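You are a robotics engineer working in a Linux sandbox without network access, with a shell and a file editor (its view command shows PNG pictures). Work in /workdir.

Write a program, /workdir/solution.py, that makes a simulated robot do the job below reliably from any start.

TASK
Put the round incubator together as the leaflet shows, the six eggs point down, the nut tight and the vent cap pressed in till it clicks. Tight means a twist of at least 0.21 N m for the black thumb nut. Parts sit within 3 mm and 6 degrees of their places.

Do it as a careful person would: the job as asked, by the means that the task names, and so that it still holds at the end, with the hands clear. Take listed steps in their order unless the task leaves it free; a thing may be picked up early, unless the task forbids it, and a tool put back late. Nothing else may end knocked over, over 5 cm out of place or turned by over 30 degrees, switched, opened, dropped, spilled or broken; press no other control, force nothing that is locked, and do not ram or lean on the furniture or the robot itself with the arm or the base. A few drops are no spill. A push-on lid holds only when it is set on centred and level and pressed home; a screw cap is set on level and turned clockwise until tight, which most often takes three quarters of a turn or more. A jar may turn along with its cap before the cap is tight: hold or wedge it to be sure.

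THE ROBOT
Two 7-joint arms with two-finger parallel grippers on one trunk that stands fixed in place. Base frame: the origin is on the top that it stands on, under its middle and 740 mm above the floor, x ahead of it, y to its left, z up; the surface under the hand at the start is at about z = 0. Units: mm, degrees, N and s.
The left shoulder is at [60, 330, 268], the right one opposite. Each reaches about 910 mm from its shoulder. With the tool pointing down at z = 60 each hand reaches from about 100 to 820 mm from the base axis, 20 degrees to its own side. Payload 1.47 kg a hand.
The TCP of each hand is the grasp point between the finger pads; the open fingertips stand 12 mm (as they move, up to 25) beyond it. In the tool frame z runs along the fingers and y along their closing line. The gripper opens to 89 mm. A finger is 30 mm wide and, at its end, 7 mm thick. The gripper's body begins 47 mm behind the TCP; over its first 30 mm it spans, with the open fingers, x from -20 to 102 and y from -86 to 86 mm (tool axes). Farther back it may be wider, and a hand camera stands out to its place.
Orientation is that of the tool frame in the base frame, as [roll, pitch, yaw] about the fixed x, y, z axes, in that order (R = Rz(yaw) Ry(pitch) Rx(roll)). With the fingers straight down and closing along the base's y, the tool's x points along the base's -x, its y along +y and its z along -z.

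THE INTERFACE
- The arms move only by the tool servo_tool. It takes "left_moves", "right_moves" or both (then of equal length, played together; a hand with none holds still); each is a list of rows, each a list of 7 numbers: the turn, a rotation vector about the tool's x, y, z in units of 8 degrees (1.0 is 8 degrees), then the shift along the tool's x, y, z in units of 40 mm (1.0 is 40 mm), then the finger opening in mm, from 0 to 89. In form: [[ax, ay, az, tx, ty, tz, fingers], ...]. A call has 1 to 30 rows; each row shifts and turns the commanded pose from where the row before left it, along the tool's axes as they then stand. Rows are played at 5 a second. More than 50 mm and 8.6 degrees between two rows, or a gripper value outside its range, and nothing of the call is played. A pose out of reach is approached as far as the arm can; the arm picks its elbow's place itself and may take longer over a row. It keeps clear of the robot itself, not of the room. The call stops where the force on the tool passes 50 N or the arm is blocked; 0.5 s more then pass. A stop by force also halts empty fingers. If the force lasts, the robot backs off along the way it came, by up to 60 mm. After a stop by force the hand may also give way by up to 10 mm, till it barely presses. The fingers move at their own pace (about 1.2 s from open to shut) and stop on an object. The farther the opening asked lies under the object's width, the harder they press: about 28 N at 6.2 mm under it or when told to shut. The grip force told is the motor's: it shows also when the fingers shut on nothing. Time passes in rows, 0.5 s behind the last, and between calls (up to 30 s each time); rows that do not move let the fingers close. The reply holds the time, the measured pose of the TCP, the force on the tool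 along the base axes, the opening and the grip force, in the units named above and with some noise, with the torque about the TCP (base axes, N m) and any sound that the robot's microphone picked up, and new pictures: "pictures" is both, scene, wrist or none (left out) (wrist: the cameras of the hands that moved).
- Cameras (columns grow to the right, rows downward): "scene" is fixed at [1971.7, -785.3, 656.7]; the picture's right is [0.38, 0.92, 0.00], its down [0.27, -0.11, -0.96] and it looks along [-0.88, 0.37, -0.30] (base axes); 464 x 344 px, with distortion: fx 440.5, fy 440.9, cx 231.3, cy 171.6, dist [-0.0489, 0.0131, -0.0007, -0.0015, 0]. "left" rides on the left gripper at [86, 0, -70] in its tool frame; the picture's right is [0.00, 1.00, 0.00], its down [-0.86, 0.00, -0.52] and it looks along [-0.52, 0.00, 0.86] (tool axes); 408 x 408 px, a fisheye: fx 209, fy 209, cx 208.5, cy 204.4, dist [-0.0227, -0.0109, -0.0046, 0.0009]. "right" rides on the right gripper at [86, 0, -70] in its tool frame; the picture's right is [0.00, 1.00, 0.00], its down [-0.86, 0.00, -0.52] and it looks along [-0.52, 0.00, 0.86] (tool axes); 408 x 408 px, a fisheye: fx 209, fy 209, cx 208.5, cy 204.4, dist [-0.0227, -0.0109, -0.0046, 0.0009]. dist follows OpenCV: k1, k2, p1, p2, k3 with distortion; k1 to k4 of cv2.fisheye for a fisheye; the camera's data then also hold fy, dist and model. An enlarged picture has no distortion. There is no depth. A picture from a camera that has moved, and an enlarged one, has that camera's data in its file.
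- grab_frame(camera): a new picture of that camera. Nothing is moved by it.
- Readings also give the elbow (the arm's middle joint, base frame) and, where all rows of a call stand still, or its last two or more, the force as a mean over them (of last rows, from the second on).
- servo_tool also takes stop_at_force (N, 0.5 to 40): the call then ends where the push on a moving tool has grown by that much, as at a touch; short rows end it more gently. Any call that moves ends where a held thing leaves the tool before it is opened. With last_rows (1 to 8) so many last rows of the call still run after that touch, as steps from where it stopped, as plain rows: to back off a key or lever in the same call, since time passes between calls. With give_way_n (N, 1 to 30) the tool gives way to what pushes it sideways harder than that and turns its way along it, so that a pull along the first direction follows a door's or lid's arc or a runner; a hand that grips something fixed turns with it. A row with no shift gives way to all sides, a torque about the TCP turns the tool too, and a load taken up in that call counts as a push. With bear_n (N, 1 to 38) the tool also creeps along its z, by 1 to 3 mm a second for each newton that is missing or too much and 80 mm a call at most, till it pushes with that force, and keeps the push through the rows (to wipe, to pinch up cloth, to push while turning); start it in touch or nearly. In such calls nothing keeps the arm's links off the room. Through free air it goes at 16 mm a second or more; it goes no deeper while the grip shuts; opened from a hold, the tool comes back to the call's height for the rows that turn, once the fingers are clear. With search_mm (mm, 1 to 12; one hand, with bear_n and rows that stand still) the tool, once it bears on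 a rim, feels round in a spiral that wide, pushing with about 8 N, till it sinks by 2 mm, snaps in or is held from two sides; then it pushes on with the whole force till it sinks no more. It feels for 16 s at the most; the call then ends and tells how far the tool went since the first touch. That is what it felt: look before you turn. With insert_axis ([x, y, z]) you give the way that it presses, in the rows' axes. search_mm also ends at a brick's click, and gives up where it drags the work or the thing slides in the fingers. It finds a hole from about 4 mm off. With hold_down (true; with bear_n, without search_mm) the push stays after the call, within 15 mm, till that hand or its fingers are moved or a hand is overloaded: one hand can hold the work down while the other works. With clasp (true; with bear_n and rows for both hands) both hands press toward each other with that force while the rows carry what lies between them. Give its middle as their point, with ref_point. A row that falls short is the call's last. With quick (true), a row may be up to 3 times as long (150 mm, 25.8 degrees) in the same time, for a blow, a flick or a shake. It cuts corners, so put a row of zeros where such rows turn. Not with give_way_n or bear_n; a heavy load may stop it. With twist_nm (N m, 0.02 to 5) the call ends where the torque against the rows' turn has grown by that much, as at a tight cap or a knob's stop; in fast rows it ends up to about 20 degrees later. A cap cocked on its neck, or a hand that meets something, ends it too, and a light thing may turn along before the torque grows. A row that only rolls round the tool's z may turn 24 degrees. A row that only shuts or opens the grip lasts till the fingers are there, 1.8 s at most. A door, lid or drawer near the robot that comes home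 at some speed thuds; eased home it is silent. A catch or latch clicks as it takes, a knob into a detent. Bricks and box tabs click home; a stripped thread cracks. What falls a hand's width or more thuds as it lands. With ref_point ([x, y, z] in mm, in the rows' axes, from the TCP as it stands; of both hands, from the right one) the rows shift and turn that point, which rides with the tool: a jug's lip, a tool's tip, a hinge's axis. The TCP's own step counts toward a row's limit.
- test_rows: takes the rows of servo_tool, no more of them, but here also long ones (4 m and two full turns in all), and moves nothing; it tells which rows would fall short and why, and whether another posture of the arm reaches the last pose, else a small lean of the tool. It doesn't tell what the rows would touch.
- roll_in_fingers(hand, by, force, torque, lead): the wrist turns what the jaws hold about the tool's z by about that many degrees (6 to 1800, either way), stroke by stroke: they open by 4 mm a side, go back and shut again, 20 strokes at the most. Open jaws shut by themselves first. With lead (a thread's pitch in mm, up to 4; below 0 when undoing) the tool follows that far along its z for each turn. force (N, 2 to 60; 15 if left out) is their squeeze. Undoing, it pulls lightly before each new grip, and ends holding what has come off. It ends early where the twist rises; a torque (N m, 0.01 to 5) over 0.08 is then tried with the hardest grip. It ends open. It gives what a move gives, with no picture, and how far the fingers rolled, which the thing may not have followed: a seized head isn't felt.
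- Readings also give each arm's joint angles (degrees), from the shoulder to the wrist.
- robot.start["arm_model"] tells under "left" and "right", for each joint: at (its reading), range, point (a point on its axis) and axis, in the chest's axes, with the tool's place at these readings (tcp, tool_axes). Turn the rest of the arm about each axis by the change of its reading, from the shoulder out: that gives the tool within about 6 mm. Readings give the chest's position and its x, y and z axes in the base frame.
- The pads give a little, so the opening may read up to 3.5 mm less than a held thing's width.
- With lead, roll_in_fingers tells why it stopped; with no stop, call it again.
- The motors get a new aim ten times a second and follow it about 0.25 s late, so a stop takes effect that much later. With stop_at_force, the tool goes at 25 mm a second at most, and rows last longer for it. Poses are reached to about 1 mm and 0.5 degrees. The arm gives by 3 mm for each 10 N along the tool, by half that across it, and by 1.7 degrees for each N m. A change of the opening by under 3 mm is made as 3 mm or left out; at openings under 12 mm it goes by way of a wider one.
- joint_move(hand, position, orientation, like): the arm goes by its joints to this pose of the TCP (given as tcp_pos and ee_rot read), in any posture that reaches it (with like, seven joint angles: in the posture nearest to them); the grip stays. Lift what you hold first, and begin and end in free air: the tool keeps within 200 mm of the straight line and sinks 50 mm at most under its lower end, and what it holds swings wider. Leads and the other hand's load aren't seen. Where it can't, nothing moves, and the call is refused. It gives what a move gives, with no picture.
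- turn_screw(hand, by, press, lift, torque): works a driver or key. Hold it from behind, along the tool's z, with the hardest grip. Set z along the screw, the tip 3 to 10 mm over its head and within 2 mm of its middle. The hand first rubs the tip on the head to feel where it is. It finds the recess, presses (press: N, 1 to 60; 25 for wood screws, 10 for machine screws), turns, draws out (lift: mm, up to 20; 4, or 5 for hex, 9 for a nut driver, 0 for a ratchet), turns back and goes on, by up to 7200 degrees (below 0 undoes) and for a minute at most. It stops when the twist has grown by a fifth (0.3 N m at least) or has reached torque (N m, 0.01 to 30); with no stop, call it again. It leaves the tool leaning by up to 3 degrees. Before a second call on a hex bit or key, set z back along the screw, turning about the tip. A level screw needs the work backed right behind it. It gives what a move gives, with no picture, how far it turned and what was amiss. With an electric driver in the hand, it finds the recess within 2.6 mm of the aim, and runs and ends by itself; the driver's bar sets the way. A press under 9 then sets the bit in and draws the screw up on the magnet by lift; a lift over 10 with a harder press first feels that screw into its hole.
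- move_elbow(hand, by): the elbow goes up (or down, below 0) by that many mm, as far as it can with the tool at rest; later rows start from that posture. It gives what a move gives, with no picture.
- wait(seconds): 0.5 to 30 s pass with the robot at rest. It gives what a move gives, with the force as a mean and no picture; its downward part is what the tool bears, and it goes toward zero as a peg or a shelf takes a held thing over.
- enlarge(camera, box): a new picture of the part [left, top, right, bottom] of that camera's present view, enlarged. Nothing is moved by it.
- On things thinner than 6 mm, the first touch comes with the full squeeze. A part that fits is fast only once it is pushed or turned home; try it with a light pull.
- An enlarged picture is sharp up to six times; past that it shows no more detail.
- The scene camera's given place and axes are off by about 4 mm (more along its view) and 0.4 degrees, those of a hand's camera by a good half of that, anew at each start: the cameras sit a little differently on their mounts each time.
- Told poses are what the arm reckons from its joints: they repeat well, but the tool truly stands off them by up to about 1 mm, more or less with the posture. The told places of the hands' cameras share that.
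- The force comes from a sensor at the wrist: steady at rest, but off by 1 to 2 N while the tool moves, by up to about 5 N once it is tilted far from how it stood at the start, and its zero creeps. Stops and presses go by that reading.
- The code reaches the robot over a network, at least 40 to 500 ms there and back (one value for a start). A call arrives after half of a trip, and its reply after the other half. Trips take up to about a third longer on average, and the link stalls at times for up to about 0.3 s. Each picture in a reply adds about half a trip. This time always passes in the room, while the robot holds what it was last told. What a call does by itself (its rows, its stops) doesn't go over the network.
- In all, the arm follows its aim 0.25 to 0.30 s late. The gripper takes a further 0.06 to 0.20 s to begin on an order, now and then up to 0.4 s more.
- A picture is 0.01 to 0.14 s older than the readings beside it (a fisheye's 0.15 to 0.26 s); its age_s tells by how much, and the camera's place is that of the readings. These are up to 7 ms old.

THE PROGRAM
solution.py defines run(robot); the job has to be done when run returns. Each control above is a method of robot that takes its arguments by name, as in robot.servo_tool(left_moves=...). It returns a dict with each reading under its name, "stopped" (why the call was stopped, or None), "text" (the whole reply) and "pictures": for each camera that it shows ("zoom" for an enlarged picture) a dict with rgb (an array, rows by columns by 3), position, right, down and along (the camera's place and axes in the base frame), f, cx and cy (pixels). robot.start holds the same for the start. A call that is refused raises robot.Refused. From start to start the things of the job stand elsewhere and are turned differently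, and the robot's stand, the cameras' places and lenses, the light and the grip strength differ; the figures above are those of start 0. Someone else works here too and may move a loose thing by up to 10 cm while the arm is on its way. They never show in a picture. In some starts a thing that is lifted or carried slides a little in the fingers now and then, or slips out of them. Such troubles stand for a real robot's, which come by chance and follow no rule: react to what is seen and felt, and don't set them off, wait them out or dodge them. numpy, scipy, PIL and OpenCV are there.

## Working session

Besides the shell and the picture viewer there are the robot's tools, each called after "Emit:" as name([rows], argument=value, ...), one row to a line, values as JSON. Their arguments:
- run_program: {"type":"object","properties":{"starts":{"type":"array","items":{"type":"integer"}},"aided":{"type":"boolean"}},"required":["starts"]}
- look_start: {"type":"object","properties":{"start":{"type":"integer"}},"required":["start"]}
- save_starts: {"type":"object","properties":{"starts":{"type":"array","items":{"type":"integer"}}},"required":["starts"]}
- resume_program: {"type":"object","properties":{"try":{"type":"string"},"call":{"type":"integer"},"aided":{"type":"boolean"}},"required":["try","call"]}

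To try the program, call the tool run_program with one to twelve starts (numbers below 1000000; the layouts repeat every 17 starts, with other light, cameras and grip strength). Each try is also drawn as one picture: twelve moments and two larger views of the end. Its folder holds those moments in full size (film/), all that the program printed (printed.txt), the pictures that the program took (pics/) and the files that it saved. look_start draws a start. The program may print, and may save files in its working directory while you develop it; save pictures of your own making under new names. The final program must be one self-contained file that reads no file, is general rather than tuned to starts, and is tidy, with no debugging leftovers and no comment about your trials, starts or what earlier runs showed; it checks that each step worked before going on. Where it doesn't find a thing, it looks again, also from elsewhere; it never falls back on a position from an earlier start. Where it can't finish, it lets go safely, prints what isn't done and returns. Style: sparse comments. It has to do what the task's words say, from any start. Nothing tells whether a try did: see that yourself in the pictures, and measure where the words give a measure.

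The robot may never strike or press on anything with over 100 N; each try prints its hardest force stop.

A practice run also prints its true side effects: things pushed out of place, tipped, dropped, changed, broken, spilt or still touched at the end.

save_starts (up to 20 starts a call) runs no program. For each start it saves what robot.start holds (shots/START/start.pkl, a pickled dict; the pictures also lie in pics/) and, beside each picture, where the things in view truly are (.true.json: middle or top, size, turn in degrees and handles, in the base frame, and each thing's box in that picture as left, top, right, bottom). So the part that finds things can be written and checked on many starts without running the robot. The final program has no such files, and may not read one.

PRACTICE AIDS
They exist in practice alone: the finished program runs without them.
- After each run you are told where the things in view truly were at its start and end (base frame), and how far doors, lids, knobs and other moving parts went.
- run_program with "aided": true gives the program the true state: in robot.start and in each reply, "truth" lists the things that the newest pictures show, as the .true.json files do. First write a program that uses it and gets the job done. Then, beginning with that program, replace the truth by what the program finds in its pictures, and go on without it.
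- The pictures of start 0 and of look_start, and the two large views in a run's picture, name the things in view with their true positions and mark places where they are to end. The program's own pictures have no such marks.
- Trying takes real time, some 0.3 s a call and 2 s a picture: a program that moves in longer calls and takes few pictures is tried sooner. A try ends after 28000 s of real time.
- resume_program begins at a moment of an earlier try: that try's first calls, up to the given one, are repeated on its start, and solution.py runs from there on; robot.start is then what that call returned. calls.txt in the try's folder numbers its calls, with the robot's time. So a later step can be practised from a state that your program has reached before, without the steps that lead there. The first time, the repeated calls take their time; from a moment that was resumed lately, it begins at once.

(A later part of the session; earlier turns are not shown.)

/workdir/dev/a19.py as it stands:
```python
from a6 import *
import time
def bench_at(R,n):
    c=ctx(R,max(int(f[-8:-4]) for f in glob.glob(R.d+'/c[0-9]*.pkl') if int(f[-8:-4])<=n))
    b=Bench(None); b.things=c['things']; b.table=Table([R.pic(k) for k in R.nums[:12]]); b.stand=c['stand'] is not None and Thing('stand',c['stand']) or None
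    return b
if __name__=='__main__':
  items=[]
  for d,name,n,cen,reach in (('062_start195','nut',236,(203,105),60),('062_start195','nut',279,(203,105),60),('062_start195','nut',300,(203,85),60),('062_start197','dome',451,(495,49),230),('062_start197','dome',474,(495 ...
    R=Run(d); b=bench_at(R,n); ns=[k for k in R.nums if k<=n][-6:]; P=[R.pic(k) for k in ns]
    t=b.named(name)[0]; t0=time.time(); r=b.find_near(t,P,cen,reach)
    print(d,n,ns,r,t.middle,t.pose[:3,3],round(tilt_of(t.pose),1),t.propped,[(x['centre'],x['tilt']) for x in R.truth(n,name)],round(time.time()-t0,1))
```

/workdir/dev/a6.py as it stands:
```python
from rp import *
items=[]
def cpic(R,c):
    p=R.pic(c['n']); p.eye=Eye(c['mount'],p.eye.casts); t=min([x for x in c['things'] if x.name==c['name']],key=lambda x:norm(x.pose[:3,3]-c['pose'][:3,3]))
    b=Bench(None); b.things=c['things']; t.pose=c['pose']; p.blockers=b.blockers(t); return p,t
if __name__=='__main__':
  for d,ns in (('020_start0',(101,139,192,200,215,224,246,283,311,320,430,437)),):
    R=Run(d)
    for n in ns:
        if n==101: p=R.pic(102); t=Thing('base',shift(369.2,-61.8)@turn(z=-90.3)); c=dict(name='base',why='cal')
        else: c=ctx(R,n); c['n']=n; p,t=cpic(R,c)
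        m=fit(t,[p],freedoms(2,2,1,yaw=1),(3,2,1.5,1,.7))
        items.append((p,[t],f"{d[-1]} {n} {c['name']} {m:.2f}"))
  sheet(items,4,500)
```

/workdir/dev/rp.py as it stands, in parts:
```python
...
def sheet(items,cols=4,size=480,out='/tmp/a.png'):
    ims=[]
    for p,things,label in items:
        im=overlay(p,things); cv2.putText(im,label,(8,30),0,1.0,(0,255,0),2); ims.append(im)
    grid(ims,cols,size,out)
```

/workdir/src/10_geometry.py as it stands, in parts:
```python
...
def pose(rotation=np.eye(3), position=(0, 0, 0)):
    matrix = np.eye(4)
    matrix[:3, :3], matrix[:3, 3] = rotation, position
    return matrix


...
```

```bash
cd /workdir; cat > dev/lg.sh <<'EOF'
#!/bin/bash
# usage: lg.sh run from to  -> condensed log
awk -v a=${2:-0} -v b=${3:-99999} '{n=substr($2,2)+0} n>=a && n<=b' /workdir/runs/$1/log.txt | grep -v "touch heard: None" | sed -E 's/^ *[0-9.]+ //; s/stock \[.*/stock/; s/refined \[.*/refined/; s/  +/ /g; s/yaw [-0-9.]+ ?//g; s/; the commanded pose.*//' | cut -c1-${W:-170}
EOF
chmod +x dev/lg.sh; dev/lg.sh 063_start319 60 900 | head -120
```

```text
#69 calibrate left [0.69 0.69 0.69] [-2.35 0.04 0.55 -0.16 0.1 0.03] [487.2 29.7 0. ] tilt 0.0 
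#69 refined
#69 PLAN pot right [ 589.8 -131.6 0. ] tilt 0.0 lean 0 heading 15 -> [443.3 1.8 13.5] tilt 0.0 final
#75 examine 1 pot 0.97 [ 591.3 -131.8 0. ] tilt 0.0 moved [ 1.45 -0.12 0. ]
#78 measure pot [0.97 0.97] [ 591.4 -131.9 0. ] tilt 0.0 moved [ 0.11 -0.18 0. ]
#79 take True 41.2 17.1
#79 DROP pot at [ 428.96 -116.36 35.42] base [487.17 29.68]
#80 truth water pot [438.0, -129.0, 13.0] tilt 0 
#80 !! mount dropped the pot on purpose
#86 examine 1 pot 0.75 [ 439. -126.9 0. ] tilt 0.0 moved [-0. 0. 0.]
#86 glimpse pot True [ 439. -126.9 0. ] tilt 0.0 
#99 any_way pot 0.84 from [ 439.02 -128.85 12.5 ] middle [ 439. -128.22 12.31] [ 439. -128.2 -0.2] tilt 0.1 
#99 examine 6 pot 0.84 [ 439. -128.2 0. ] tilt 0.0 moved [0.02 0.62 0. ]
#99 book pot False
#99 find_near pot 60 True [ 439. -128.2 0. ] tilt 0.0 
#99 find_again pot [ 439. -128.2 0. ] tilt 0.0 
#99 PLAN pot right [ 439. -128.2 0. ] tilt 0.0 lean 0 heading 30 -> [443.3 1.8 13.5] tilt 0.0 final
#102 examine 4 pot 0.96 [ 439.2 -128.1 0. ] tilt 0.0 moved [0.19 0.11 0. ]
#105 measure pot [0.98 0.98] [ 439.5 -128.2 -0. ] tilt 0.0 moved [ 0.24 -0.06 -0. ]
#106 take True 42.0 21.4
#106 DROP pot at [424.26 -23.08 91.52] base [487.17 29.68]
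#107 truth water pot [405.0, -70.0, 21.0] tilt 90 
#107 !! mount dropped the pot on purpose
#124 any_way pot 0.77 from [403.17 -74.32 24.5 ] middle [404.83 -71.11 17.79] [415. -78.4 17.8] tilt 90.1 
#124 examine 6 pot 0.65 [395.3 -62.7 21.1] tilt 89.5 moved [-7.82 11.6 21.07]
#124 book pot False
#124 find_near pot 156 True [415. -78.4 17.8] tilt 90.1 
#138 any_way pot 0.78 from [404.83 -71.11 24.5 ] middle [405.92 -70.38 21.18] [395.7 -63.2 21.2] tilt 89.9 
#138 examine 6 pot 0.69 [395.6 -63.2 21.1] tilt 89.9 moved [-9.18 7.92 21.08]
#138 book pot False
#138 find_near pot 60 True [395.6 -63.2 21.1] tilt 89.9 
#138 find_again pot [395.6 -63.2 21.1] tilt 89.9 
#138 PLAN pot left [723.7 249.6 0. ] tilt 0.0 lean 12 heading 0 -> [533.3 5.6 13.5] tilt 0.0 final
#144 examine 1 pot 0.96 [723.9 251.8 0. ] tilt 0.0 moved [0.25 2.25 0. ]
#147 measure pot [0.95 0.95] [723.8 251.8 -0. ] tilt 0.0 moved [-0.15 -0.02 -0. ]
#148 take True 40.7 16.3
#148 DROP pot at [577.43 51.13 91.39] base [487.17 29.68]
#149 truth water pot [589.0, 119.0, 13.0] tilt 0 
#149 !! mount dropped the pot on purpose
#166 any_way pot 0.58 from [591.17 123.68 18.5 ] middle [589.06 119.77 13.95] [588.8 119.3 26.4] tilt 177.6 
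#166 examine 6 pot 0.42 [586.3 116. 0. ] tilt 0.0 moved [-4.89 -7.69 0. ]
#166 book pot False
#166 find_near pot 156 True [588.8 119.3 26.4] tilt 177.6 
#180 any_way pot 0.68 from [587.06 119.77 18.5 ] middle [588.52 119.5 12.03] [588.5 119.5 -0.5] tilt 0.2 
#180 examine 6 pot 0.81 [588.6 119.6 0. ] tilt 0.0 moved [ 1.56 -0.18 0. ]
#180 book pot False
#180 find_near pot 60 True [588.6 119.6 0. ] tilt 0.0 
#180 find_again pot [588.6 119.6 0. ] tilt 0.0 
#180 PLAN pot left [588.6 119.6 0. ] tilt 0.0 lean 0 heading 15 -> [533.3 5.6 13.5] tilt 0.0 final
#183 examine 4 pot 0.93 [588.8 119.5 0. ] tilt 0.0 moved [ 0.17 -0.06 0. ]
#186 measure pot [0.95 0.95] [588.6 119.3 -0. ] tilt 0.0 moved [-0.23 -0.25 -0. ]
#187 take True 41.6 21.4
#188 truth water pot [534.0, 5.0, 74.0] tilt 0 
#189 hold [0.96] [-0.21 0.67 0. -0. -0.06 0. ] width 41.6
#190 measure base [0.59 0.62] [486.3 29.9 0. ] tilt 0.0 moved [-0.83 0.22 0. ]
#192 truth water pot [533.0, 6.0, 38.0] tilt 0 
#196 truth water pot [534.0, 6.0, 27.0] tilt 0 
#196 lower [0.08 0.1 0.6 ] [ 0.2 0.1 -0.1]
#199 measure pot [0.96 0.96] [532.6 5.7 13.5] tilt 0.4 moved [ 0.13 -0.19 0. ]
#199 PLAN pot right [861.1 -8.1 0. ] tilt 0.0 lean 53 heading 15 -> [ 640. -100. 0.] tilt 0.0 relay
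#205 examine 1 pot 0.96 [865.6 -8.8 0. ] tilt 0.0 moved [ 4.5 -0.75 0. ]
#208 measure pot [0.95 0.95] [865.4 -8.7 0. ] tilt 0.0 moved [-0.2 0.14 0. ]
#209 take True 41.2 16.3
#210 truth water pot [638.0, -101.0, 39.0] tilt 1 
#211 hold [0.94] [ 0.13 -0.45 0.17 0. -0.06 0. ] width 41.2
#213 truth water pot [639.0, -101.0, 17.0] tilt 0 
#216 truth water pot [639.0, -99.0, 13.0] tilt 0 
#216 lower [0.55 1.29 0.23] [ 0.2 -0.2 0.9]
#218 PLAN pot right [640.6 -98.7 0. ] tilt 0.0 lean 0 heading 15 -> [442.4 2. 13.5] tilt 0.0 final
#223 examine 1 pot 0.97 [640.2 -99.1 0. ] tilt 0.0 moved [-0.4 -0.34 0. ]
#226 measure pot [0.97 0.97] [640.3 -99.1 -0. ] tilt 0.0 moved [ 0.16 -0.04 -0. ]
#227 take True 41.2 17.1
#228 truth water pot [442.0, 2.0, 71.0] tilt 1 
#229 hold [0.96] [ 0.23 -0.11 -0. 0. -0. 0. ] width 41.2
#230 measure base [0.43 0.9 ] [488.7 30. 0. ] tilt 0.0 moved [2.4 0.08 0. ]
#232 truth water pot [444.0, 2.0, 38.0] tilt 1 
#236 truth water pot [444.0, 2.0, 27.0] tilt 0 
#236 lower [0.46 0.23 0.81] [ 0.5 -0.1 -0.2]
#239 measure pot [0.96 0.96] [444.9 2.3 13.5] tilt 0.3 moved [-0.37 -0.13 0. ]
#239 !! no plan [('pot', array([405.9 , -70.35, 21.09]))]
#278 stock
#278 PLAN pot right [402.5 -69.6 0. ] tilt 0.0 lean 0 heading 30 -> [486.6 81.9 13.5] tilt 0.0 final
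#282 examine 1 pot 0.83 [396.4 -62.5 21.1] tilt 90.0 moved [-6.13 7.1 21.08]
#294 examine 4 pot 0.83 [395.7 -62.5 21.1] tilt 90.0 moved [-0.65 -0.08 0.01]
#294 book pot False
#294 take False 88.8 0.1
#294 !! no plan [('pot', array([405.97, -69.69, 21.08]))]
#333 stock
#333 STAND 218 [ 504.8 -311.5 -0.3] tilt 0.6 ('right', array([ 0., 53., 265.]), 52, '[ 564.8 -331.5 0. ] tilt 0.0 ')
#339 truth leaflet [565.0, -331.0, 150.0] tilt 1 
#340 truth leaflet [565.0, -330.0, 134.0] tilt 0 
#381 stock
#381 PLAN pot right [401.8 -70. 0. ] tilt 0.0 lean 0 heading 30 -> [486.6 81.9 13.5] tilt 0.0 final
#385 examine 1 pot 0.83 [396.2 -62.6 21.1] tilt 90.0 moved [-5.59 7.39 21.08]
#397 examine 4 pot 0.83 [395.6 -62.8 21.1] tilt 90.0 moved [-0.65 -0.19 0. ]
#397 book pot False
#397 take False 88.8 0.0
#397 !! no plan [('pot', array([405.82, -69.91, 21.08]))]
#436 stock
#436 PLAN pot right [404.9 -69.8 0. ] tilt 0.0 lean 0 heading 45 -> [486.6 81.9 13.5] tilt 0.0 final
#440 examine 1 pot 0.87 [395.9 -62.3 21.4] tilt 90.7 moved [-8.94 7.49 21.4 ]
#452 examine 4 pot 0.8 [395.7 -62.5 21.1] tilt 90.0 moved [-0.21 -0.19 -0.31]
#452 book pot False
#452 take False 88.8 0.0
#452 !! no plan [('pot', array([405.97, -69.68, 21.08]))]
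#491 stock
#491 !!!! FAILED new ('pot',)
#491 PLAN carousel left [731.2 62.1 0. ] tilt 0.0 lean 24 heading -23 -> [488.7 30. 42. ] tilt 0.0 final
#496 examine 1 carousel 0.87 [729. 61.2 0. ] tilt 0.0 moved [-2.13 -0.96 0. ]
#499 measure carousel [0.85 0.85] [728.9 61. 0. ] tilt 0.0 moved [-0.11 -0.23 0. ]
#500 take True 29.6 27.3
#500 DROP carousel at [489.16 29.76 116.09] base [488.74 29.98]
#501 truth egg carousel [512.0, 23.0, 96.0] tilt 38 
#501 !! mount dropped the carousel on purpose
#518 any_way carousel 0.24 from [484.74 25.98 86. ] middle [501.65 24.76 80.83] [500.7 25.1 79.1] tilt 30.6 
#518 any_way carousel 0.17 from [488.74 29.98 44. ] middle [498.31 30.88 46.27] [498.4 31.2 44.3] tilt 8.7 
#518 find_near carousel 220 False [489.2 30.2 114.3] tilt 0.3 propped
#519 examine 1 carousel 0.2 [ 417.2 -129.6 0. ] tilt 0.0 moved [-0.58 0.35 0. ]
#519 glimpse carousel True [ 417.2 -129.6 0. ] tilt 0.0 
#533 any_way carousel 0.23 from [ 469.22 -137.57 140. ] middle [ 452.6 -149.9 142.33] [ 452.1 -150. 140.4] tilt 14.6 
```

View /workdir/runs/063_start319/film.png

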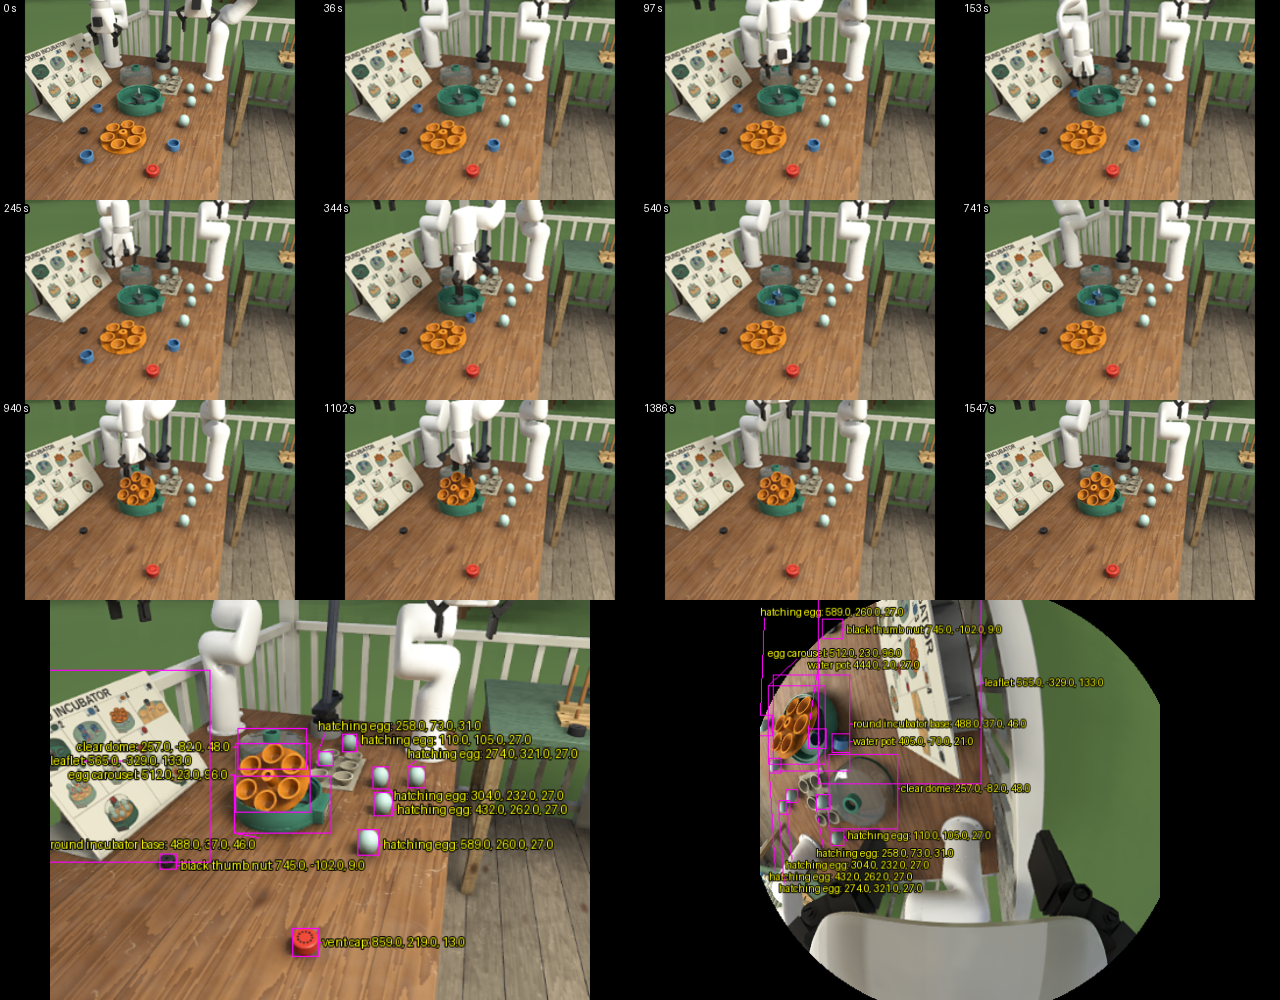

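```bash
cd /workdir; for r in 308 309 310; do echo "=== $r"; dev/lg.sh 063_start$r 60 | grep -E "DROP|!!|find_near|truth|PLAN|STAND|ONWARD" | awk '/DROP/{show=1} /PLAN/{print; next} /truth/{if(show){print; show=0}; next} {print}' | sed -E 's/ -> .* (final|relay)/ \1/' | grep -v "on purpose" | cut -c1-130 | head -75; done
```

```text
=== 308
#69 PLAN pot left [502.4 236. 0. ] tilt 0.0 lean 0 heading -15 final
#77 !! take the pot is not where it was expected
#95 find_near pot 60 True [462.7 286.2 0. ] tilt 0.0 
#95 PLAN pot left [717.4 84.1 0. ] tilt 0.0 lean 12 heading -15 final
#104 DROP pot at [716.65 84.3 34.7 ] base [479.35 43.96]
#126 find_near pot 60 True [715.5 84.8 0. ] tilt 0.0 
#126 PLAN pot left [715.5 84.8 0. ] tilt 0.0 lean 12 heading -15 final
#133 truth water pot [716.0, 85.0, 13.0] tilt 0 
#133 DROP pot at [620.83 26.14 63. ] base [479.35 43.96]
#134 truth water pot [627.0, 12.0, 13.0] tilt 0 
#154 find_near pot 60 True [625.9 10.5 0. ] tilt 0.0 
#154 PLAN pot left [625.9 10.5 0. ] tilt 0.0 lean 0 heading -30 final
#161 DROP pot at [524.05 18.15 87.82] base [479.35 43.96]
#162 truth water pot [524.0, 19.0, 27.0] tilt 0 
#179 find_near pot 156 True [524.4 18. 13.5] tilt 0.0 propped
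#179 PLAN pot left [462.7 286.2 0. ] tilt 0.0 lean 0 heading 0 final
#200 PLAN pot left [813.7 224.3 0. ] tilt 0.0 lean 24 heading -15 final
#222 PLAN carousel right [765.8 -65.2 0. ] tilt 0.0 lean 24 heading 4 final
#232 DROP carousel at [568.08 40.58 116.59] base [478.93 43.82]
#233 truth egg carousel [650.0, 32.0, 47.0] tilt 22 
#250 find_near carousel 220 False [538.5 42. 114.4] tilt 0.3 propped
#267 find_near carousel 60 False [649.7 14.9 0. ] tilt 0.0 
#306 PLAN carousel left [653.7 31.4 0. ] tilt 0.0 lean 12 heading -38 final
#311 !! take the carousel is not where it was expected
#327 find_near carousel 220 True [643.7 31.5 30.2] tilt 21.4 propped
#343 find_near carousel 60 False [643.7 31.5 30.2] tilt 21.4 propped
#360 find_near carousel 60 True [643.6 31.6 30.7] tilt 21.6 propped
#360 PLAN carousel left [643.6 31.6 30.7] tilt 21.6 lean 12 heading -36 final
#367 DROP carousel at [600.94 45.83 78.93] base [478.93 43.82]
#368 truth egg carousel [648.0, 51.0, 47.0] tilt 22 
#385 find_near carousel 220 True [641.7 48.4 31.2] tilt 22.0 propped
#401 find_near carousel 60 False [641.7 48.4 31.2] tilt 22.0 propped
#418 find_near carousel 60 True [641.3 48.9 30.9] tilt 22.2 propped
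#418 PLAN carousel left [641.3 48.9 30.9] tilt 22.2 lean 16 heading -32 final
#429 !! mount the base is not where it was expected
#429 ONWARD [680. 200. 0.] tilt 0.0 relay
#457 PLAN carousel left [680.5 199.7 0. ] tilt 0.0 lean 0 heading -15 final
#478 !! no plan []
#516 PLAN nut left [619.9 112.5 0. ] tilt 0.0 lean 0 heading -15 final
#525 DROP nut at [568.18 103.87 94. ] base [478.88 43.64]
#543 find_near nut 150.6 False [537.6 73.8 90.5] tilt 0.1 propped
#582 PLAN nut left [681.7 221. 0. ] tilt 0.0 lean 0 heading -15 final
#599 PLAN nut left [681.8 221.6 18. ] tilt 180.0 lean 0 heading -15 relay
#606 truth black thumb nut [682.0, 221.0, 9.0] tilt 180 
#616 PLAN nut left [680.7 219.7 18. ] tilt 180.0 lean 0 heading -15 relay
#631 PLAN nut left [680.2 219.7 18. ] tilt 180.0 lean 0 heading -15 relay
#648 PLAN nut left [680.7 220.1 18. ] tilt 180.0 lean 0 heading -15 relay
#663 PLAN nut left [680.3 219. 18. ] tilt 180.0 lean 0 heading -15 relay
#680 PLAN nut left [679.8 220.8 18. ] tilt 180.0 lean 0 heading -15 relay
#695 PLAN nut left [680. 221. 18.] tilt 180.0 lean 0 heading -15 relay
#712 PLAN nut left [679.8 220.2 18. ] tilt 180.0 lean 0 heading -15 relay
#727 PLAN nut left [679.9 219.6 18. ] tilt 180.0 lean 0 heading -15 relay
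#744 PLAN nut left [680.4 219.9 18. ] tilt 180.0 lean 0 heading -15 relay
#759 PLAN nut left [680.6 220. 18. ] tilt 180.0 lean 0 heading -15 relay
#776 PLAN nut left [680.3 219.1 18. ] tilt 180.0 lean 0 heading -15 relay
#791 PLAN nut left [680.4 218.9 18. ] tilt 180.0 lean 0 heading -15 relay
#808 PLAN nut left [680.5 220.2 18. ] tilt 180.0 lean 0 heading -15 relay
#823 PLAN nut left [680.1 219.9 18. ] tilt 180.0 lean 0 heading -15 relay
#840 PLAN nut left [680.7 219.4 18. ] tilt 180.0 lean 0 heading -15 relay
#855 PLAN nut left [680.3 219.3 18. ] tilt 180.0 lean 0 heading -15 relay
#872 !!!! FAILED new ('nut',)
#872 PLAN dome right [260.3 -89.1 0. ] tilt 0.0 lean 0 heading 45 final
#882 DROP dome at [ 319.54 -104.67 151.77] base [478.88 43.64]
#900 find_near dome 229.5 True [ 303. -106. 0.] tilt 0.0 
#916 find_near dome 60 True [ 303.3 -104.8 0. ] tilt 0.0 
#916 PLAN dome right [ 303.3 -104.8 0. ] tilt 0.0 lean 0 heading 45 final
#923 DROP dome at [467.87 29.77 191.67] base [478.88 43.64]
#941 find_near dome 229.5 True [431.4 -9. 40. ] tilt 22.9 propped
#955 find_near dome 60 True [437.7 -3.2 45.7] tilt 29.5 propped
#955 PLAN dome right [437.7 -3.2 45.7] tilt 29.5 lean 29 heading 42 final
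#972 PLAN cap left [843.6 138.6 0. ] tilt 0.0 lean 24 heading -15 final
#983 DROP cap at [480.29 45.11 179.63] base [480.48 45.01]
#1001 find_near cap 155 True [489.2 42.5 141.2] tilt 33.1 propped
#1015 find_near cap 60 True [488.9 42.6 141.2] tilt 32.6 propped
#1015 PLAN cap left [488.9 42.6 141.2] tilt 32.6 lean 30 heading -36 final
=== 309
#69 PLAN pot left [609.6 187.9 0. ] tilt 0.0 lean 0 heading -15 final
#78 DROP pot at [581.38 138.01 36.13] base [431.02 44.32]
#79 truth water pot [585.0, 138.0, 13.0] tilt 0 
#98 find_near pot 60 True [586.3 137.1 0. ] tilt 0.0 
#98 PLAN pot left [586.3 137.1 0. ] tilt 0.0 lean 0 heading -15 final
#105 DROP pot at [565.13 100.93 62.22] base [431.02 44.32]
#106 truth water pot [547.0, 98.0, 13.0] tilt 0 
#124 find_near pot 60 True [548.1 96.6 0. ] tilt 0.0 
#124 PLAN pot left [548.1 96.6 0. ] tilt 0.0 lean 0 heading 15 final
#131 DROP pot at [474.99 18.71 79.22] base [431.02 44.32]
#132 truth water pot [475.0, 20.0, 27.0] tilt 0 
#149 find_near pot 156 True [476. 18.2 13.5] tilt 0.0 propped
#149 PLAN pot left [758.2 194.1 0. ] tilt 0.0 lean 12 heading -15 final
#168 PLAN pot left [825.2 29.3 0. ] tilt 0.0 lean 45 heading -15 relay
#187 PLAN pot left [680.3 179.2 0. ] tilt 0.0 lean 0 heading -15 final
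#208 PLAN carousel left [652.2 6.6 0. ] tilt 0.0 lean 12 heading -27 final
#217 DROP carousel at [580.88 36.84 80.91] base [431.19 44.08]
#218 truth egg carousel [605.0, 36.0, 46.0] tilt 21 
#235 find_near carousel 220 True [600.5 35.3 29.3] tilt 21.0 propped
#251 find_near carousel 60 False [600.5 35.3 29.3] tilt 21.0 propped
#268 find_near carousel 60 False [573.7 15.3 0. ] tilt 0.0 
#306 PLAN carousel left [609.5 38.2 0. ] tilt 0.0 lean 0 heading -29 final
#311 !! take the carousel is not where it was expected
#330 find_near carousel 60 False [605.9 41.4 0. ] tilt 0.0 
#344 find_near carousel 220 True [600.8 35.4 29.3] tilt 20.8 propped
#360 find_near carousel 60 False [600.8 35.4 29.3] tilt 20.8 propped
#398 PLAN carousel left [608.7 38.2 0. ] tilt 0.0 lean 0 heading -28 final
#403 !! take the carousel is not where it was expected
#422 find_near carousel 60 False [606. 40.6 0. ] tilt 0.0 
#436 find_near carousel 220 True [600.4 35.3 29.6] tilt 21.0 propped
#452 find_near carousel 60 False [600.4 35.3 29.6] tilt 21.0 propped
#490 PLAN carousel left [609.4 38.5 0. ] tilt 0.0 lean 0 heading -29 final
#495 !! take the carousel is not where it was expected
#514 find_near carousel 60 False [606.1 40.8 0. ] tilt 0.0 
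#528 find_near carousel 220 True [600.5 35.5 29.2] tilt 21.0 propped
#544 find_near carousel 60 False [600.5 35.5 29.2] tilt 21.0 propped
#582 !! no plan []
#634 find_near carousel 220 True [601. 35.5 28.9] tilt 20.7 propped
#634 PLAN carousel left [601. 35.5 28.9] tilt 20.7 lean 9 heading -29 final
#651 PLAN carousel left [600.3 36.3 29.6] tilt 20.9 lean 9 heading -29 final
#658 DROP carousel at [430.78 44.32 115.46] base [431.19 44.08]
#659 truth egg carousel [430.0, 45.0, 59.0] tilt 0 
#676 find_near carousel 220 True [431.2 44.1 42. ] tilt 0.0 propped
#676 !! no plan []
#676 PLAN nut right [786.7 -61.6 0. ] tilt 0.0 lean 24 heading 15 final
#686 DROP nut at [716.67 -61.61 30.38] base [431.19 44.08]
#687 truth black thumb nut [747.0, -38.0, 16.0] tilt 90 
#708 find_near nut 60 True [748.3 -46.4 15.3] tilt 90.0 
#708 PLAN nut left [748.3 -46.4 15.3] tilt 90.0 lean 60 heading -78 final
#728 PLAN nut left [749.5 -47.6 15.2] tilt 89.2 lean 60 heading -78 final
#737 DROP nut at [492.32 28.45 95.26] base [431.19 44.08]
#738 truth black thumb nut [502.0, 14.0, 59.0] tilt 47 
#755 find_near nut 150.6 True [426.8 203.7 15.3] tilt 89.9 
#769 find_near nut 60 True [448.7 141.7 14.7] tilt 104.6 propped
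#769 !! no plan [('nut', array([448.93, 150.43, 12.39]))]
#821 find_near nut 150.6 True [425.4 202.6 15.3] tilt 89.9 
#821 !! no plan [('nut', array([419.45, 209.38, 15.3 ]))]
#873 find_near nut 150.6 False [431.2 44.1 0. ] tilt 0.0 
#873 !! no plan []
#925 find_near nut 150.6 True [502.5 19.1 51.8] tilt 46.9 propped
#925 !!!! FAILED new ('nut',)
#925 PLAN dome right [209.7 -87.7 0. ] tilt 0.0 lean 0 heading 60 final
#935 DROP dome at [344.37 -28.05 198.57] base [431.19 44.08]
#936 truth hatching egg [386.0, -73.0, 21.0] tilt 71 
#952 find_near dome 229.5 True [350.4 -9.6 36.9] tilt 24.5 propped
#966 find_near dome 60 True [352.5 -9.3 39.1] tilt 24.9 propped
#966 PLAN dome right [352.5 -9.3 39.1] tilt 24.9 lean 25 heading 55 final
#973 DROP dome at [351.62 -0.81 177.05] base [431.19 44.08]
#974 truth clear dome [337.0, 17.0, 86.0] tilt 28 
#990 find_near dome 229.5 True [354.9 23.8 40.4] tilt 26.8 propped
#1004 find_near dome 60 True [358.1 24.1 43. ] tilt 28.0 propped
#1004 PLAN dome right [358.1 24.1 43. ] tilt 28.0 lean 28 heading 70 final
#1036 !! mount the dome did not go in
#1036 ONWARD [640. -60. 0.] tilt 0.0 relay
#1047 PLAN dome right [640.7 -59.9 0. ] tilt 0.0 lean 0 heading 30 final
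=== 310
#69 PLAN pot left [455.4 250.2 0. ] tilt 0.0 lean 0 heading -15 final
#78 DROP pot at [428.66 112.39 92.12] base [428.27 45.43]
#79 truth water pot [430.0, 97.0, 27.0] tilt 0 
#96 find_near pot 156 True [428.7 97.4 13.5] tilt 0.0 propped
#96 PLAN pot left [793. 94.9 0. ] tilt 0.0 lean 24 heading -15 final
#105 DROP pot at [570.8 19.32 62.81] base [428.27 45.43]
#106 truth water pot [566.0, 47.0, 13.0] tilt 0 
#126 find_near pot 60 True [564.2 46.8 0. ] tilt 0.0 
#126 PLAN pot right [564.2 46.8 0. ] tilt 0.0 lean 0 heading 30 final
#136 DROP pot at [443.15 -10.18 74.93] base [428.27 45.43]
#137 truth water pot [443.0, -9.0, 31.0] tilt 14 
#155 find_near pot 156 True [446. -6.8 18.3] tilt 13.5 propped
#169 find_near pot 60 True [445.4 -7. 18.2] tilt 13.6 propped
#169 PLAN pot left [445.4 -7. 18.2] tilt 13.6 lean 12 heading -77 final
#187 PLAN pot left [443.5 -6.2 18.5] tilt 13.7 lean 12 heading -77 final
#208 PLAN pot left [866.8 162.3 0. ] tilt 0.0 lean 45 heading -15 relay
#227 PLAN pot left [681.1 178.7 0. ] tilt 0.0 lean 0 heading -15 final
#246 PLAN carousel right [657.7 -77.6 0. ] tilt 0.0 lean 0 heading 25 final
#256 DROP carousel at [563.56 -77.56 79.92] base [428.51 45.01]
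#257 truth egg carousel [572.0, -84.0, 17.0] tilt 0 
#274 find_near carousel 220 True [572.6 -83.7 -0.8] tilt 0.2 
#288 find_near carousel 60 False [572.6 -83.7 -0.8] tilt 0.2 
#305 find_near carousel 60 False [571.4 -84. 0. ] tilt 0.0 
#344 PLAN carousel right [572.1 -83.6 0. ] tilt 0.0 lean 0 heading 22 final
#352 DROP carousel at [572.1 -83.72 53.81] base [428.51 45.01]
#371 find_near carousel 60 False [572.3 -81.6 0. ] tilt 0.0 
#385 find_near carousel 220 True [572.4 -82.6 0. ] tilt 0.0 
#401 find_near carousel 60 False [572.4 -82.6 0. ] tilt 0.0 
#440 PLAN carousel right [571.8 -82.1 0. ] tilt 0.0 lean 0 heading 22 final
#449 truth egg carousel [427.0, 45.0, 131.0] tilt 1 
#460 PLAN nut left [659. 75.6 0. ] tilt 0.0 lean 0 heading -30 final
#470 DROP nut at [520.56 45.3 99.5 ] base [430.59 45.28]
#488 find_near nut 150.6 True [376.6 202.3 15.4] tilt 90.2 
#504 find_near nut 60 True [386.7 146.3 12. ] tilt 76.5 propped
#504 !! no plan [('nut', array([395.48, 145.95, 14.12]))]
#542 PLAN nut left [669.6 42.5 0. ] tilt 0.0 lean 12 heading -30 final
#559 PLAN nut left [668.4 41.7 18. ] tilt 180.0 lean 12 heading -30 relay
#566 truth black thumb nut [670.0, 42.0, 10.0] tilt 180 
#576 PLAN nut left [620.4 240.5 18. ] tilt 180.0 lean 0 heading -15 relay
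#591 PLAN nut left [620.5 241.2 18. ] tilt 180.0 lean 0 heading -15 relay
#608 PLAN nut left [620.2 239.5 18. ] tilt 180.0 lean 0 heading -15 relay
#623 PLAN nut left [619.9 239.8 18. ] tilt 180.0 lean 0 heading -15 relay
#640 PLAN nut left [620. 240. 18.] tilt 180.0 lean 0 heading -15 relay
#655 PLAN nut left [619.7 240.2 18. ] tilt 180.0 lean 0 heading -15 relay
#672 PLAN nut left [620.6 239.6 18. ] tilt 180.0 lean 0 heading -15 relay
#687 PLAN nut left [620.9 239.8 18. ] tilt 180.0 lean 0 heading -15 relay
#704 PLAN nut left [620.8 240.2 18. ] tilt 180.0 lean 0 heading -15 relay
#719 PLAN nut left [620.7 240. 18. ] tilt 180.0 lean 0 heading -15 relay
#736 PLAN nut left [619.4 240.2 18. ] tilt 180.0 lean 0 heading -15 relay
#751 PLAN nut left [619.3 240. 18. ] tilt 180.0 lean 0 heading -15 relay
#768 PLAN nut left [620.3 240.2 18. ] tilt 180.0 lean 0 heading -15 relay
#783 PLAN nut left [620.4 240. 18. ] tilt 180.0 lean 0 heading -15 relay
#800 PLAN nut left [619.7 239.5 18. ] tilt 180.0 lean 0 heading -15 relay
#815 PLAN nut left [619.7 239.6 18. ] tilt 180.0 lean 0 heading -15 relay
#832 !!!! FAILED new ('nut',)
#832 PLAN dome right [209.9 -97.4 0. ] tilt 0.0 lean 0 heading 60 final
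#842 DROP dome at [224.89 -97.51 107.76] base [430.59 45.28]
#843 truth clear dome [215.0, -105.0, 48.0] tilt 0 
#860 find_near dome 60 True [ 214.9 -104.9 0. ] tilt 0.0 
#860 PLAN dome right [ 214.9 -104.9 0. ] tilt 0.0 lean 0 heading 60 final
#867 DROP dome at [364.72 -15.14 200.27] base [430.59 45.28]
#868 truth clear dome [359.0, -37.0, 84.0] tilt 26 
#884 find_near dome 229.5 True [373.6 -21.1 40. ] tilt 26.4 propped
#898 find_near dome 60 True [373.1 -21.2 40.3] tilt 25.8 propped
#898 PLAN dome right [373.1 -21.2 40.3] tilt 25.8 lean 26 heading 43 final
#908 ONWARD [430.5 45.3 48. ] tilt 0.0 final
#920 PLAN cap left [597.6 80.8 0. ] tilt 0.0 lean 0 heading -30 final
#930 DROP cap at [489.75 45.76 175.54] base [430.51 45.2 ]
#931 truth vent cap [739.0, -194.0, 13.0] tilt 180 
#949 find_near cap 155 False [459.8 46.3 166.2] tilt 0.4 propped
#988 PLAN cap right [ 737.7 -189.1 0. ] tilt 0.0 lean 12 heading 15 final
#1004 PLAN cap right [ 739.6 -194. 26. ] tilt 180.0 lean 53 heading -15 relay
#1023 PLAN cap right [633.9 -68.1 20. ] tilt 90.0 lean 39 heading -60 relay
#1045 PLAN cap right [639.2 -65.5 20. ] tilt 89.8 lean 39 heading -60 relay
#1064 PLAN cap right [640.3 -60. 0. ] tilt 0.0 lean 0 heading 30 final
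```

```bash
cd /workdir; dev/lg.sh 063_start309 1004 1050 | head -40; echo ...; dev/lg.sh 063_start309 1230 | grep -E "DROP|!!|find_near|truth|PLAN|STAND|ONWARD" | sed -E 's/ -> .* (final|relay)/ \1/' | cut -c1-130 | tail -42; echo; echo === 310;  dev/lg.sh 063_start310 1064 | cut -c1-150 | head -70
```

```text
#1004 any_way dome 0.79 from [320.25 12.64 109. ] middle [319.92 12.68 118.1 ] [358.1 24.1 43. ] tilt 28.0 
#1004 book dome False
#1004 find_near dome 60 True [358.1 24.1 43. ] tilt 28.0 propped
#1004 find_again dome [358.1 24.1 43. ] tilt 28.0 
#1004 PLAN dome right [358.1 24.1 43. ] tilt 28.0 lean 28 heading 70 -> [431.2 44.1 48. ] tilt 0.0 final
#1007 examine 4 dome 0.91 [357.8 23.9 43.5] tilt 27.9 moved [-0.34 -0.28 0.49]
#1010 measure dome [0.88 0.88] [358.1 23.5 43.5] tilt 27.9 moved [ 0.37 -0.38 -0. ]
#1011 take True 47.4 16.7
#1012 truth clear dome [431.0, 44.0, 143.0] tilt 1 
#1013 hold [0.9] [-0.55 -0.66 -0. -0. 0.44 0. ] width 47.4
#1014 measure carousel [0.17 0.82] [429.3 45.7 42. ] tilt 0.0 moved [-1.9 1.62 0. ]
#1016 truth clear dome [431.0, 46.0, 116.0] tilt 1 
#1016 lower [ 0.11 0.42 20.14] [-0.6 0.2 -2.4]
#1018 hold [0.8] [ 0.1 0.09 0. -0. 0.27 -0. ] width 47.4
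#1019 measure carousel [0.83 0.83] [429. 45.5 42. ] tilt 0.0 moved [-0.29 -0.19 0. ]
#1021 lower [ 0.37 -0.23 18.84] [-0.7 0. -1.9]
#1023 hold [0.91] [ 0.97 -0.32 -0. 0. -0.14 0. ] width 46.4
#1024 measure carousel [0.8 0.8] [429.1 45.5 42. ] tilt 0.0 moved [ 0.06 -0.04 0. ]
#1026 lower [ 1.46 -0.82 19.03] [-0.4 -0.1 -2.3]
#1028 hold [0.82] [ 0.08 0.07 0. -0. -0.37 -0. ] width 46.4
#1029 measure carousel [0.79 0.79] [429.1 45.6 42. ] tilt 0.0 moved [0.03 0.14 0. ]
#1031 lower [ 1.6 -0.01 18.53] [-0.6 -0.3 -2.4]
#1033 hold [0.8] [-0.06 0.16 0. -0. 0.08 0. ] width 46.4
#1034 measure carousel [0.8 0.8] [429.2 45.8 42. ] tilt 0.0 moved [0.12 0.15 0. ]
#1036 lower [ 0.72 -0.91 18.53] [-0.8 -0.1 -1.4]
#1036 !! mount the dome did not go in
#1036 ONWARD [640. -60. 0.] tilt 0.0 relay
#1037 hold [0.79] [ 0.5 -0.23 -0. 0. 0.04 -0. ] width 46.4
#1038 truth clear dome [641.0, -59.0, 74.0] tilt 1 
#1039 hold [0.78] [-0.67 0.37 0. 0. 0.14 -0. ] width 46.4
#1041 truth clear dome [641.0, -61.0, 53.0] tilt 1 
#1045 truth clear dome [642.0, -60.0, 48.0] tilt 0 
#1045 lower [ 0.72 0.09 -0.47] [-0.3 -0.4 -1.7]
#1047 PLAN dome right [640.7 -59.9 0. ] tilt 0.0 lean 0 heading 30 -> [429.2 45.8 48. ] tilt 0.0 final
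#1050 examine 1 dome 0.92 [640.7 -60. 0. ] tilt 0.0 moved [ 0. -0.12 0. ]
...
#1303 PLAN cap right [627.4 -62.8 20. ] tilt 90.0 lean 6 heading 15 relay
#1308 !! take the cap is not where it was expected
#1327 find_near cap 60 True [625.9 -65.2 20. ] tilt 90.0 
#1327 PLAN cap left [625.9 -65.2 20. ] tilt 90.0 lean 16 heading 14 relay
#1333 !! take the cap is not where it was expected
#1352 find_near cap 60 True [628.1 -66.4 20.1] tilt 90.1 
#1352 PLAN cap left [628.1 -66.4 20.1] tilt 90.1 lean 16 heading -166 relay
#1370 truth vent cap [634.0, -60.0, 20.0] tilt 90 
#1371 truth vent cap [647.0, -64.0, 20.0] tilt 90 
#1371 PLAN cap left [636.6 -72.9 20.1] tilt 90.1 lean 33 heading 74 relay
#1393 PLAN cap left [644.6 -77.5 20. ] tilt 89.8 lean 33 heading 73 relay
#1401 truth vent cap [640.0, -59.0, 46.0] tilt 1 
#1405 truth vent cap [639.0, -60.0, 18.0] tilt 1 
#1409 truth vent cap [639.0, -60.0, 14.0] tilt 0 
#1411 PLAN cap right [639.9 -60.6 0. ] tilt 0.0 lean 0 heading 30 final
#1421 DROP cap at [578.52 29.02 64.84] base [428.98 46.08]
#1422 truth vent cap [638.0, -22.0, 13.0] tilt 180 
#1422 !! mount dropped the cap on purpose
#1442 find_near cap 60 True [637.3 -22.1 26. ] tilt 180.0 
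#1442 PLAN cap right [637.3 -22.1 26. ] tilt 180.0 lean 53 heading 30 relay
#1461 PLAN cap left [640.2 -72.3 20. ] tilt 90.0 lean 48 heading -90 relay
#1481 PLAN cap left [636.2 -73.5 20. ] tilt 89.8 lean 48 heading -90 relay
#1491 truth vent cap [640.0, -59.0, 43.0] tilt 1 
#1500 PLAN cap right [640.1 -59.4 0. ] tilt 0.0 lean 0 heading 30 final
#1510 DROP cap at [548.32 45.1 146.14] base [428.98 46.08]
#1511 truth vent cap [818.0, -60.0, 20.0] tilt 90 
#1511 !! mount dropped the cap on purpose
#1512 truth vent cap [914.0, -166.0, 20.0] tilt 90 
#1513 truth vent cap [1062.0, -329.0, 20.0] tilt 90 
#1514 truth vent cap [1070.0, -336.0, 20.0] tilt 93 
#1515 truth vent cap [1070.0, -333.0, 20.0] tilt 93 
#1516 truth vent cap [1069.0, -328.0, 20.0] tilt 93 
#1518 truth vent cap [1069.0, -326.0, 20.0] tilt 90 
#1528 find_near cap 155 False [518.3 44.8 146.5] tilt 0.1 propped
#1568 !! no plan [('cap', array([1062.98, -326.2 , 13. ]))]
#1606 !! no plan [('cap', array([1061.62, -325.32, 13. ]))]
#1644 STAND 418 [ 404.4 -302.9 0.4] tilt 1.1 ('right', array([ 0., 53., 265.]), 46, '[ 444.4 -302.9 0. ] tilt 0.0 ')
#1650 truth leaflet [443.0, -302.0, 150.0] tilt 1 
#1651 truth leaflet [445.0, -301.0, 133.0] tilt 0 
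#1692 !! no plan [('cap', array([1059.29, -323.56, 13. ]))]
#1730 !! no plan [('cap', array([1067.75, -330.79, 13. ]))]
#1768 !!!! FAILED new ('cap',)

=== 310
#1064 PLAN cap right [640.3 -60. 0. ] tilt 0.0 lean 0 heading 30 -> [430.5 45.2 135. ] tilt 0.0 final
#1067 examine 1 cap 0.96 [639.3 -60.6 0. ] tilt 0.0 moved [-0.98 -0.61 0. ]
#1070 measure cap [0.8 0.8] [639.7 -60.3 0. ] tilt 0.0 moved [0.43 0.31 0. ]
#1071 take True 40.0 16.2
#1071 DROP cap at [431.08 45.62 179.04] base [430.51 45.2 ]
#1072 servo_tool {} stopped: None heard: thud
#1072 truth vent cap [218.0, -77.0, 24.0] tilt 110 
#1072 !! mount dropped the cap on purpose
#1073 truth vent cap [104.0, -258.0, 20.0] tilt 88 
#1074 truth vent cap [107.0, -244.0, 20.0] tilt 90 
#1089 any_way cap 0.35 from [ 515.51 -107.8 145. ] middle [ 514.77 -109.8 141.42] [ 505.4 -118.7 142.6] tilt 95.0 
#1089 find_near cap 155 False [430.8 45.9 165.8] tilt 0.6 propped
#1090 glimpse cap False [430.8 45.9 165.8] tilt 0.6 
#1129 stock
#1129 find_again cap [430.8 45.9 165.8] tilt 0.6 
#1129 PLAN cap right [ 102.6 -243.1 0. ] tilt 0.0 lean 42 heading 60 -> [ 200. -120. 0.] tilt 0.0 relay
#1133 examine 1 cap 0.41 [ 123.3 -245.5 20.5] tilt 91.1 moved [20.65 -2.45 20.51]
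#1133 !! take the cap is not where it was expected
#1138 examine 1 cap 0.6 [ 119.4 -243.5 19.9] tilt 89.1 moved [ 6.43 -5.03 19.89]
#1138 glimpse cap True [ 119.4 -243.5 19.9] tilt 89.1 
#1138 find_again cap [ 119.4 -243.5 19.9] tilt 89.1 
#1138 PLAN cap right [ 119.4 -243.5 19.9] tilt 89.1 lean 50 heading -25 -> [430.5 45.2 135. ] tilt 0.0 final
#1140 test right hand would fall short: row 2, 3, 4 (row 2: the arm would meet the robot's body; short by 39.0 mm and 0.0 degrees; another posture of 
#1140 !! take the right arm cannot go the planned way
#1140 !! no plan [('cap', array([ 107.62, -237.94, 20.09]))]
#1178 stock
#1178 PLAN cap right [ 105.8 -244.7 0. ] tilt 0.0 lean 42 heading 60 -> [ 200. -120. 0.] tilt 0.0 relay
#1182 examine 1 cap 0.51 [ 121.6 -247.1 20.4] tilt 90.9 moved [15.74 -2.4 20.44]
#1182 examine 1 cap 0.51 [ 121.6 -247.1 20.4] tilt 90.9 moved [0. 0. 0.]
#1182 book cap False
#1182 take False 57.6 0.0
#1182 !! no plan [('cap', array([ 108.86, -244.35, 20.23]))]
#1222 stock
#1222 STAND 197 [ 429.4 -318. -0.7] tilt 0.9 ('right', array([ 0., 53., 265.]), 53, '[ 449.4 -338. 0. ] tilt 0.0 ')
#1228 truth leaflet [451.0, -338.0, 152.0] tilt 0 
#1229 truth leaflet [450.0, -337.0, 133.0] tilt 0 
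#1270 stock
#1270 PLAN cap right [ 104.3 -244.3 0. ] tilt 0.0 lean 42 heading 60 -> [ 200. -140. 0.] tilt 0.0 relay
#1274 examine 1 cap 0.39 [ 124.3 -243.9 20.4] tilt 90.9 moved [20.02 0.38 20.44]
#1274 !! take the cap is not where it was expected
#1279 examine 1 cap 0.66 [ 120.9 -241.7 20. ] tilt 90.0 moved [ 9.83 0.35 20.05]
#1279 glimpse cap True [ 120.9 -241.7 20. ] tilt 90.0 
#1279 find_again cap [ 120.9 -241.7 20. ] tilt 90.0 
#1279 !! no plan [('cap', array([ 108.74, -237.09, 20.05]))]
#1317 stock
#1317 PLAN cap right [ 106.7 -244. 0. ] tilt 0.0 lean 42 heading 60 -> [ 200. -140. 0.] tilt 0.0 relay
#1321 examine 1 cap 0.43 [ 122.3 -246.1 20.5] tilt 91.1 moved [15.67 -2.06 20.51]
#1321 !! take the cap is not where it was expected
#1326 examine 1 cap 0.55 [ 120.8 -242. 20.1] tilt 90.2 moved [ 8.82 -0.54 20.13]
#1326 glimpse cap True [ 120.8 -242. 20.1] tilt 90.2 
#1326 find_again cap [ 120.8 -242. 20.1] tilt 90.2 
#1326 !! no plan [('cap', array([ 108.61, -237.38, 20.09]))]
#1364 stock
#1378 any_way cap 0.53 from [ 309.51 -109.8 133. ] middle [ 308.98 -110.53 133.34] [ 308.1 -101.7 123.9] tilt 43.2 
#1378 find_near cap 155 False [430.5 45.2 0. ] tilt 0.0 
#1378 !!!! FAILED new ('cap',)
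#1380 END real 2599
```

```bash
cd /workdir/dev; dev=/workdir/dev; ./lg.sh 063_start310 256 306 | grep -E "any_way|examine|find_near|glimpse"; ./lg.sh 063_start309 1295 1335 | grep -E "any_way|examine|find_near|glimpse|PLAN"; cat > a20.py <<'EOF'
from a19 import *
items=[]
R=Run('063_start310')
for n in [k for k in R.nums if k<=288][-6:]: items.append((R.pic(n),[],str(n)))
R=Run('063_start309')
for n in (1308,1333):
    c=ctx(R,n); c['n']=n; p,t=cpic(R,c); items.append((p,[t],f'{n}'))
sheet(items,4,500)
EOF
python a20.py
```

```text
#274 any_way carousel 0.76 from [572.51 -82.99 8. ] middle [572.62 -83.68 1.23] [572.6 -83.7 -0.8] tilt 0.2 
#274 examine 6 carousel 0.44 [572.7 -83.6 0. ] tilt 0.0 moved [ 0.14 -0.61 0. ]
#274 find_near carousel 220 True [572.6 -83.7 -0.8] tilt 0.2 
#288 any_way carousel 0.2 from [ 532.62 -143.68 26. ] middle [ 534.41 -132.19 17.5 ] [ 533.9 -132.9 15.7] tilt 25.5 
#288 find_near carousel 60 False [572.6 -83.7 -0.8] tilt 0.2 
#289 examine 1 carousel 0.92 [571.4 -84. 0. ] tilt 0.0 moved [0. 0. 0.]
#289 glimpse carousel True [571.4 -84. 0. ] tilt 0.0 
#305 any_way carousel 0.22 from [ 531.42 -144. 26. ] middle [ 536.48 -133.49 15.43] [ 536.2 -134.2 13.6] tilt 21.3 
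#305 find_near carousel 60 False [571.4 -84. 0. ] tilt 0.0 
#1303 PLAN cap right [627.4 -62.8 20. ] tilt 90.0 lean 6 heading 15 -> [643.4 -72.6 20. ] tilt 90.0 relay
#1308 examine 1 cap 0.48 [653.4 -58.6 19.4] tilt 86.3 moved [25.97 4.19 -0.69]
#1312 examine 1 cap 0.76 [626.7 -64. 20.1] tilt 90.0 moved [-18.08 -4.11 20.06]
#1312 glimpse cap True [626.7 -64. 20.1] tilt 90.0 
#1327 any_way cap 0.72 from [639.4 -61.07 25. ] middle [638.56 -62.09 19.38] [625.9 -65.2 19.4] tilt 89.9 
#1327 examine 6 cap 0.63 [625.9 -65.2 20. ] tilt 90.0 moved [-13.48 -4.09 20.04]
#1327 find_near cap 60 True [625.9 -65.2 20. ] tilt 90.0 
#1327 PLAN cap left [625.9 -65.2 20. ] tilt 90.0 lean 16 heading 14 -> [633.3 -71.1 20. ] tilt 90.0 relay
#1333 examine 1 cap 0.46 [654.9 -60.3 19.4] tilt 86.6 moved [28.94 4.89 -0.62]
```

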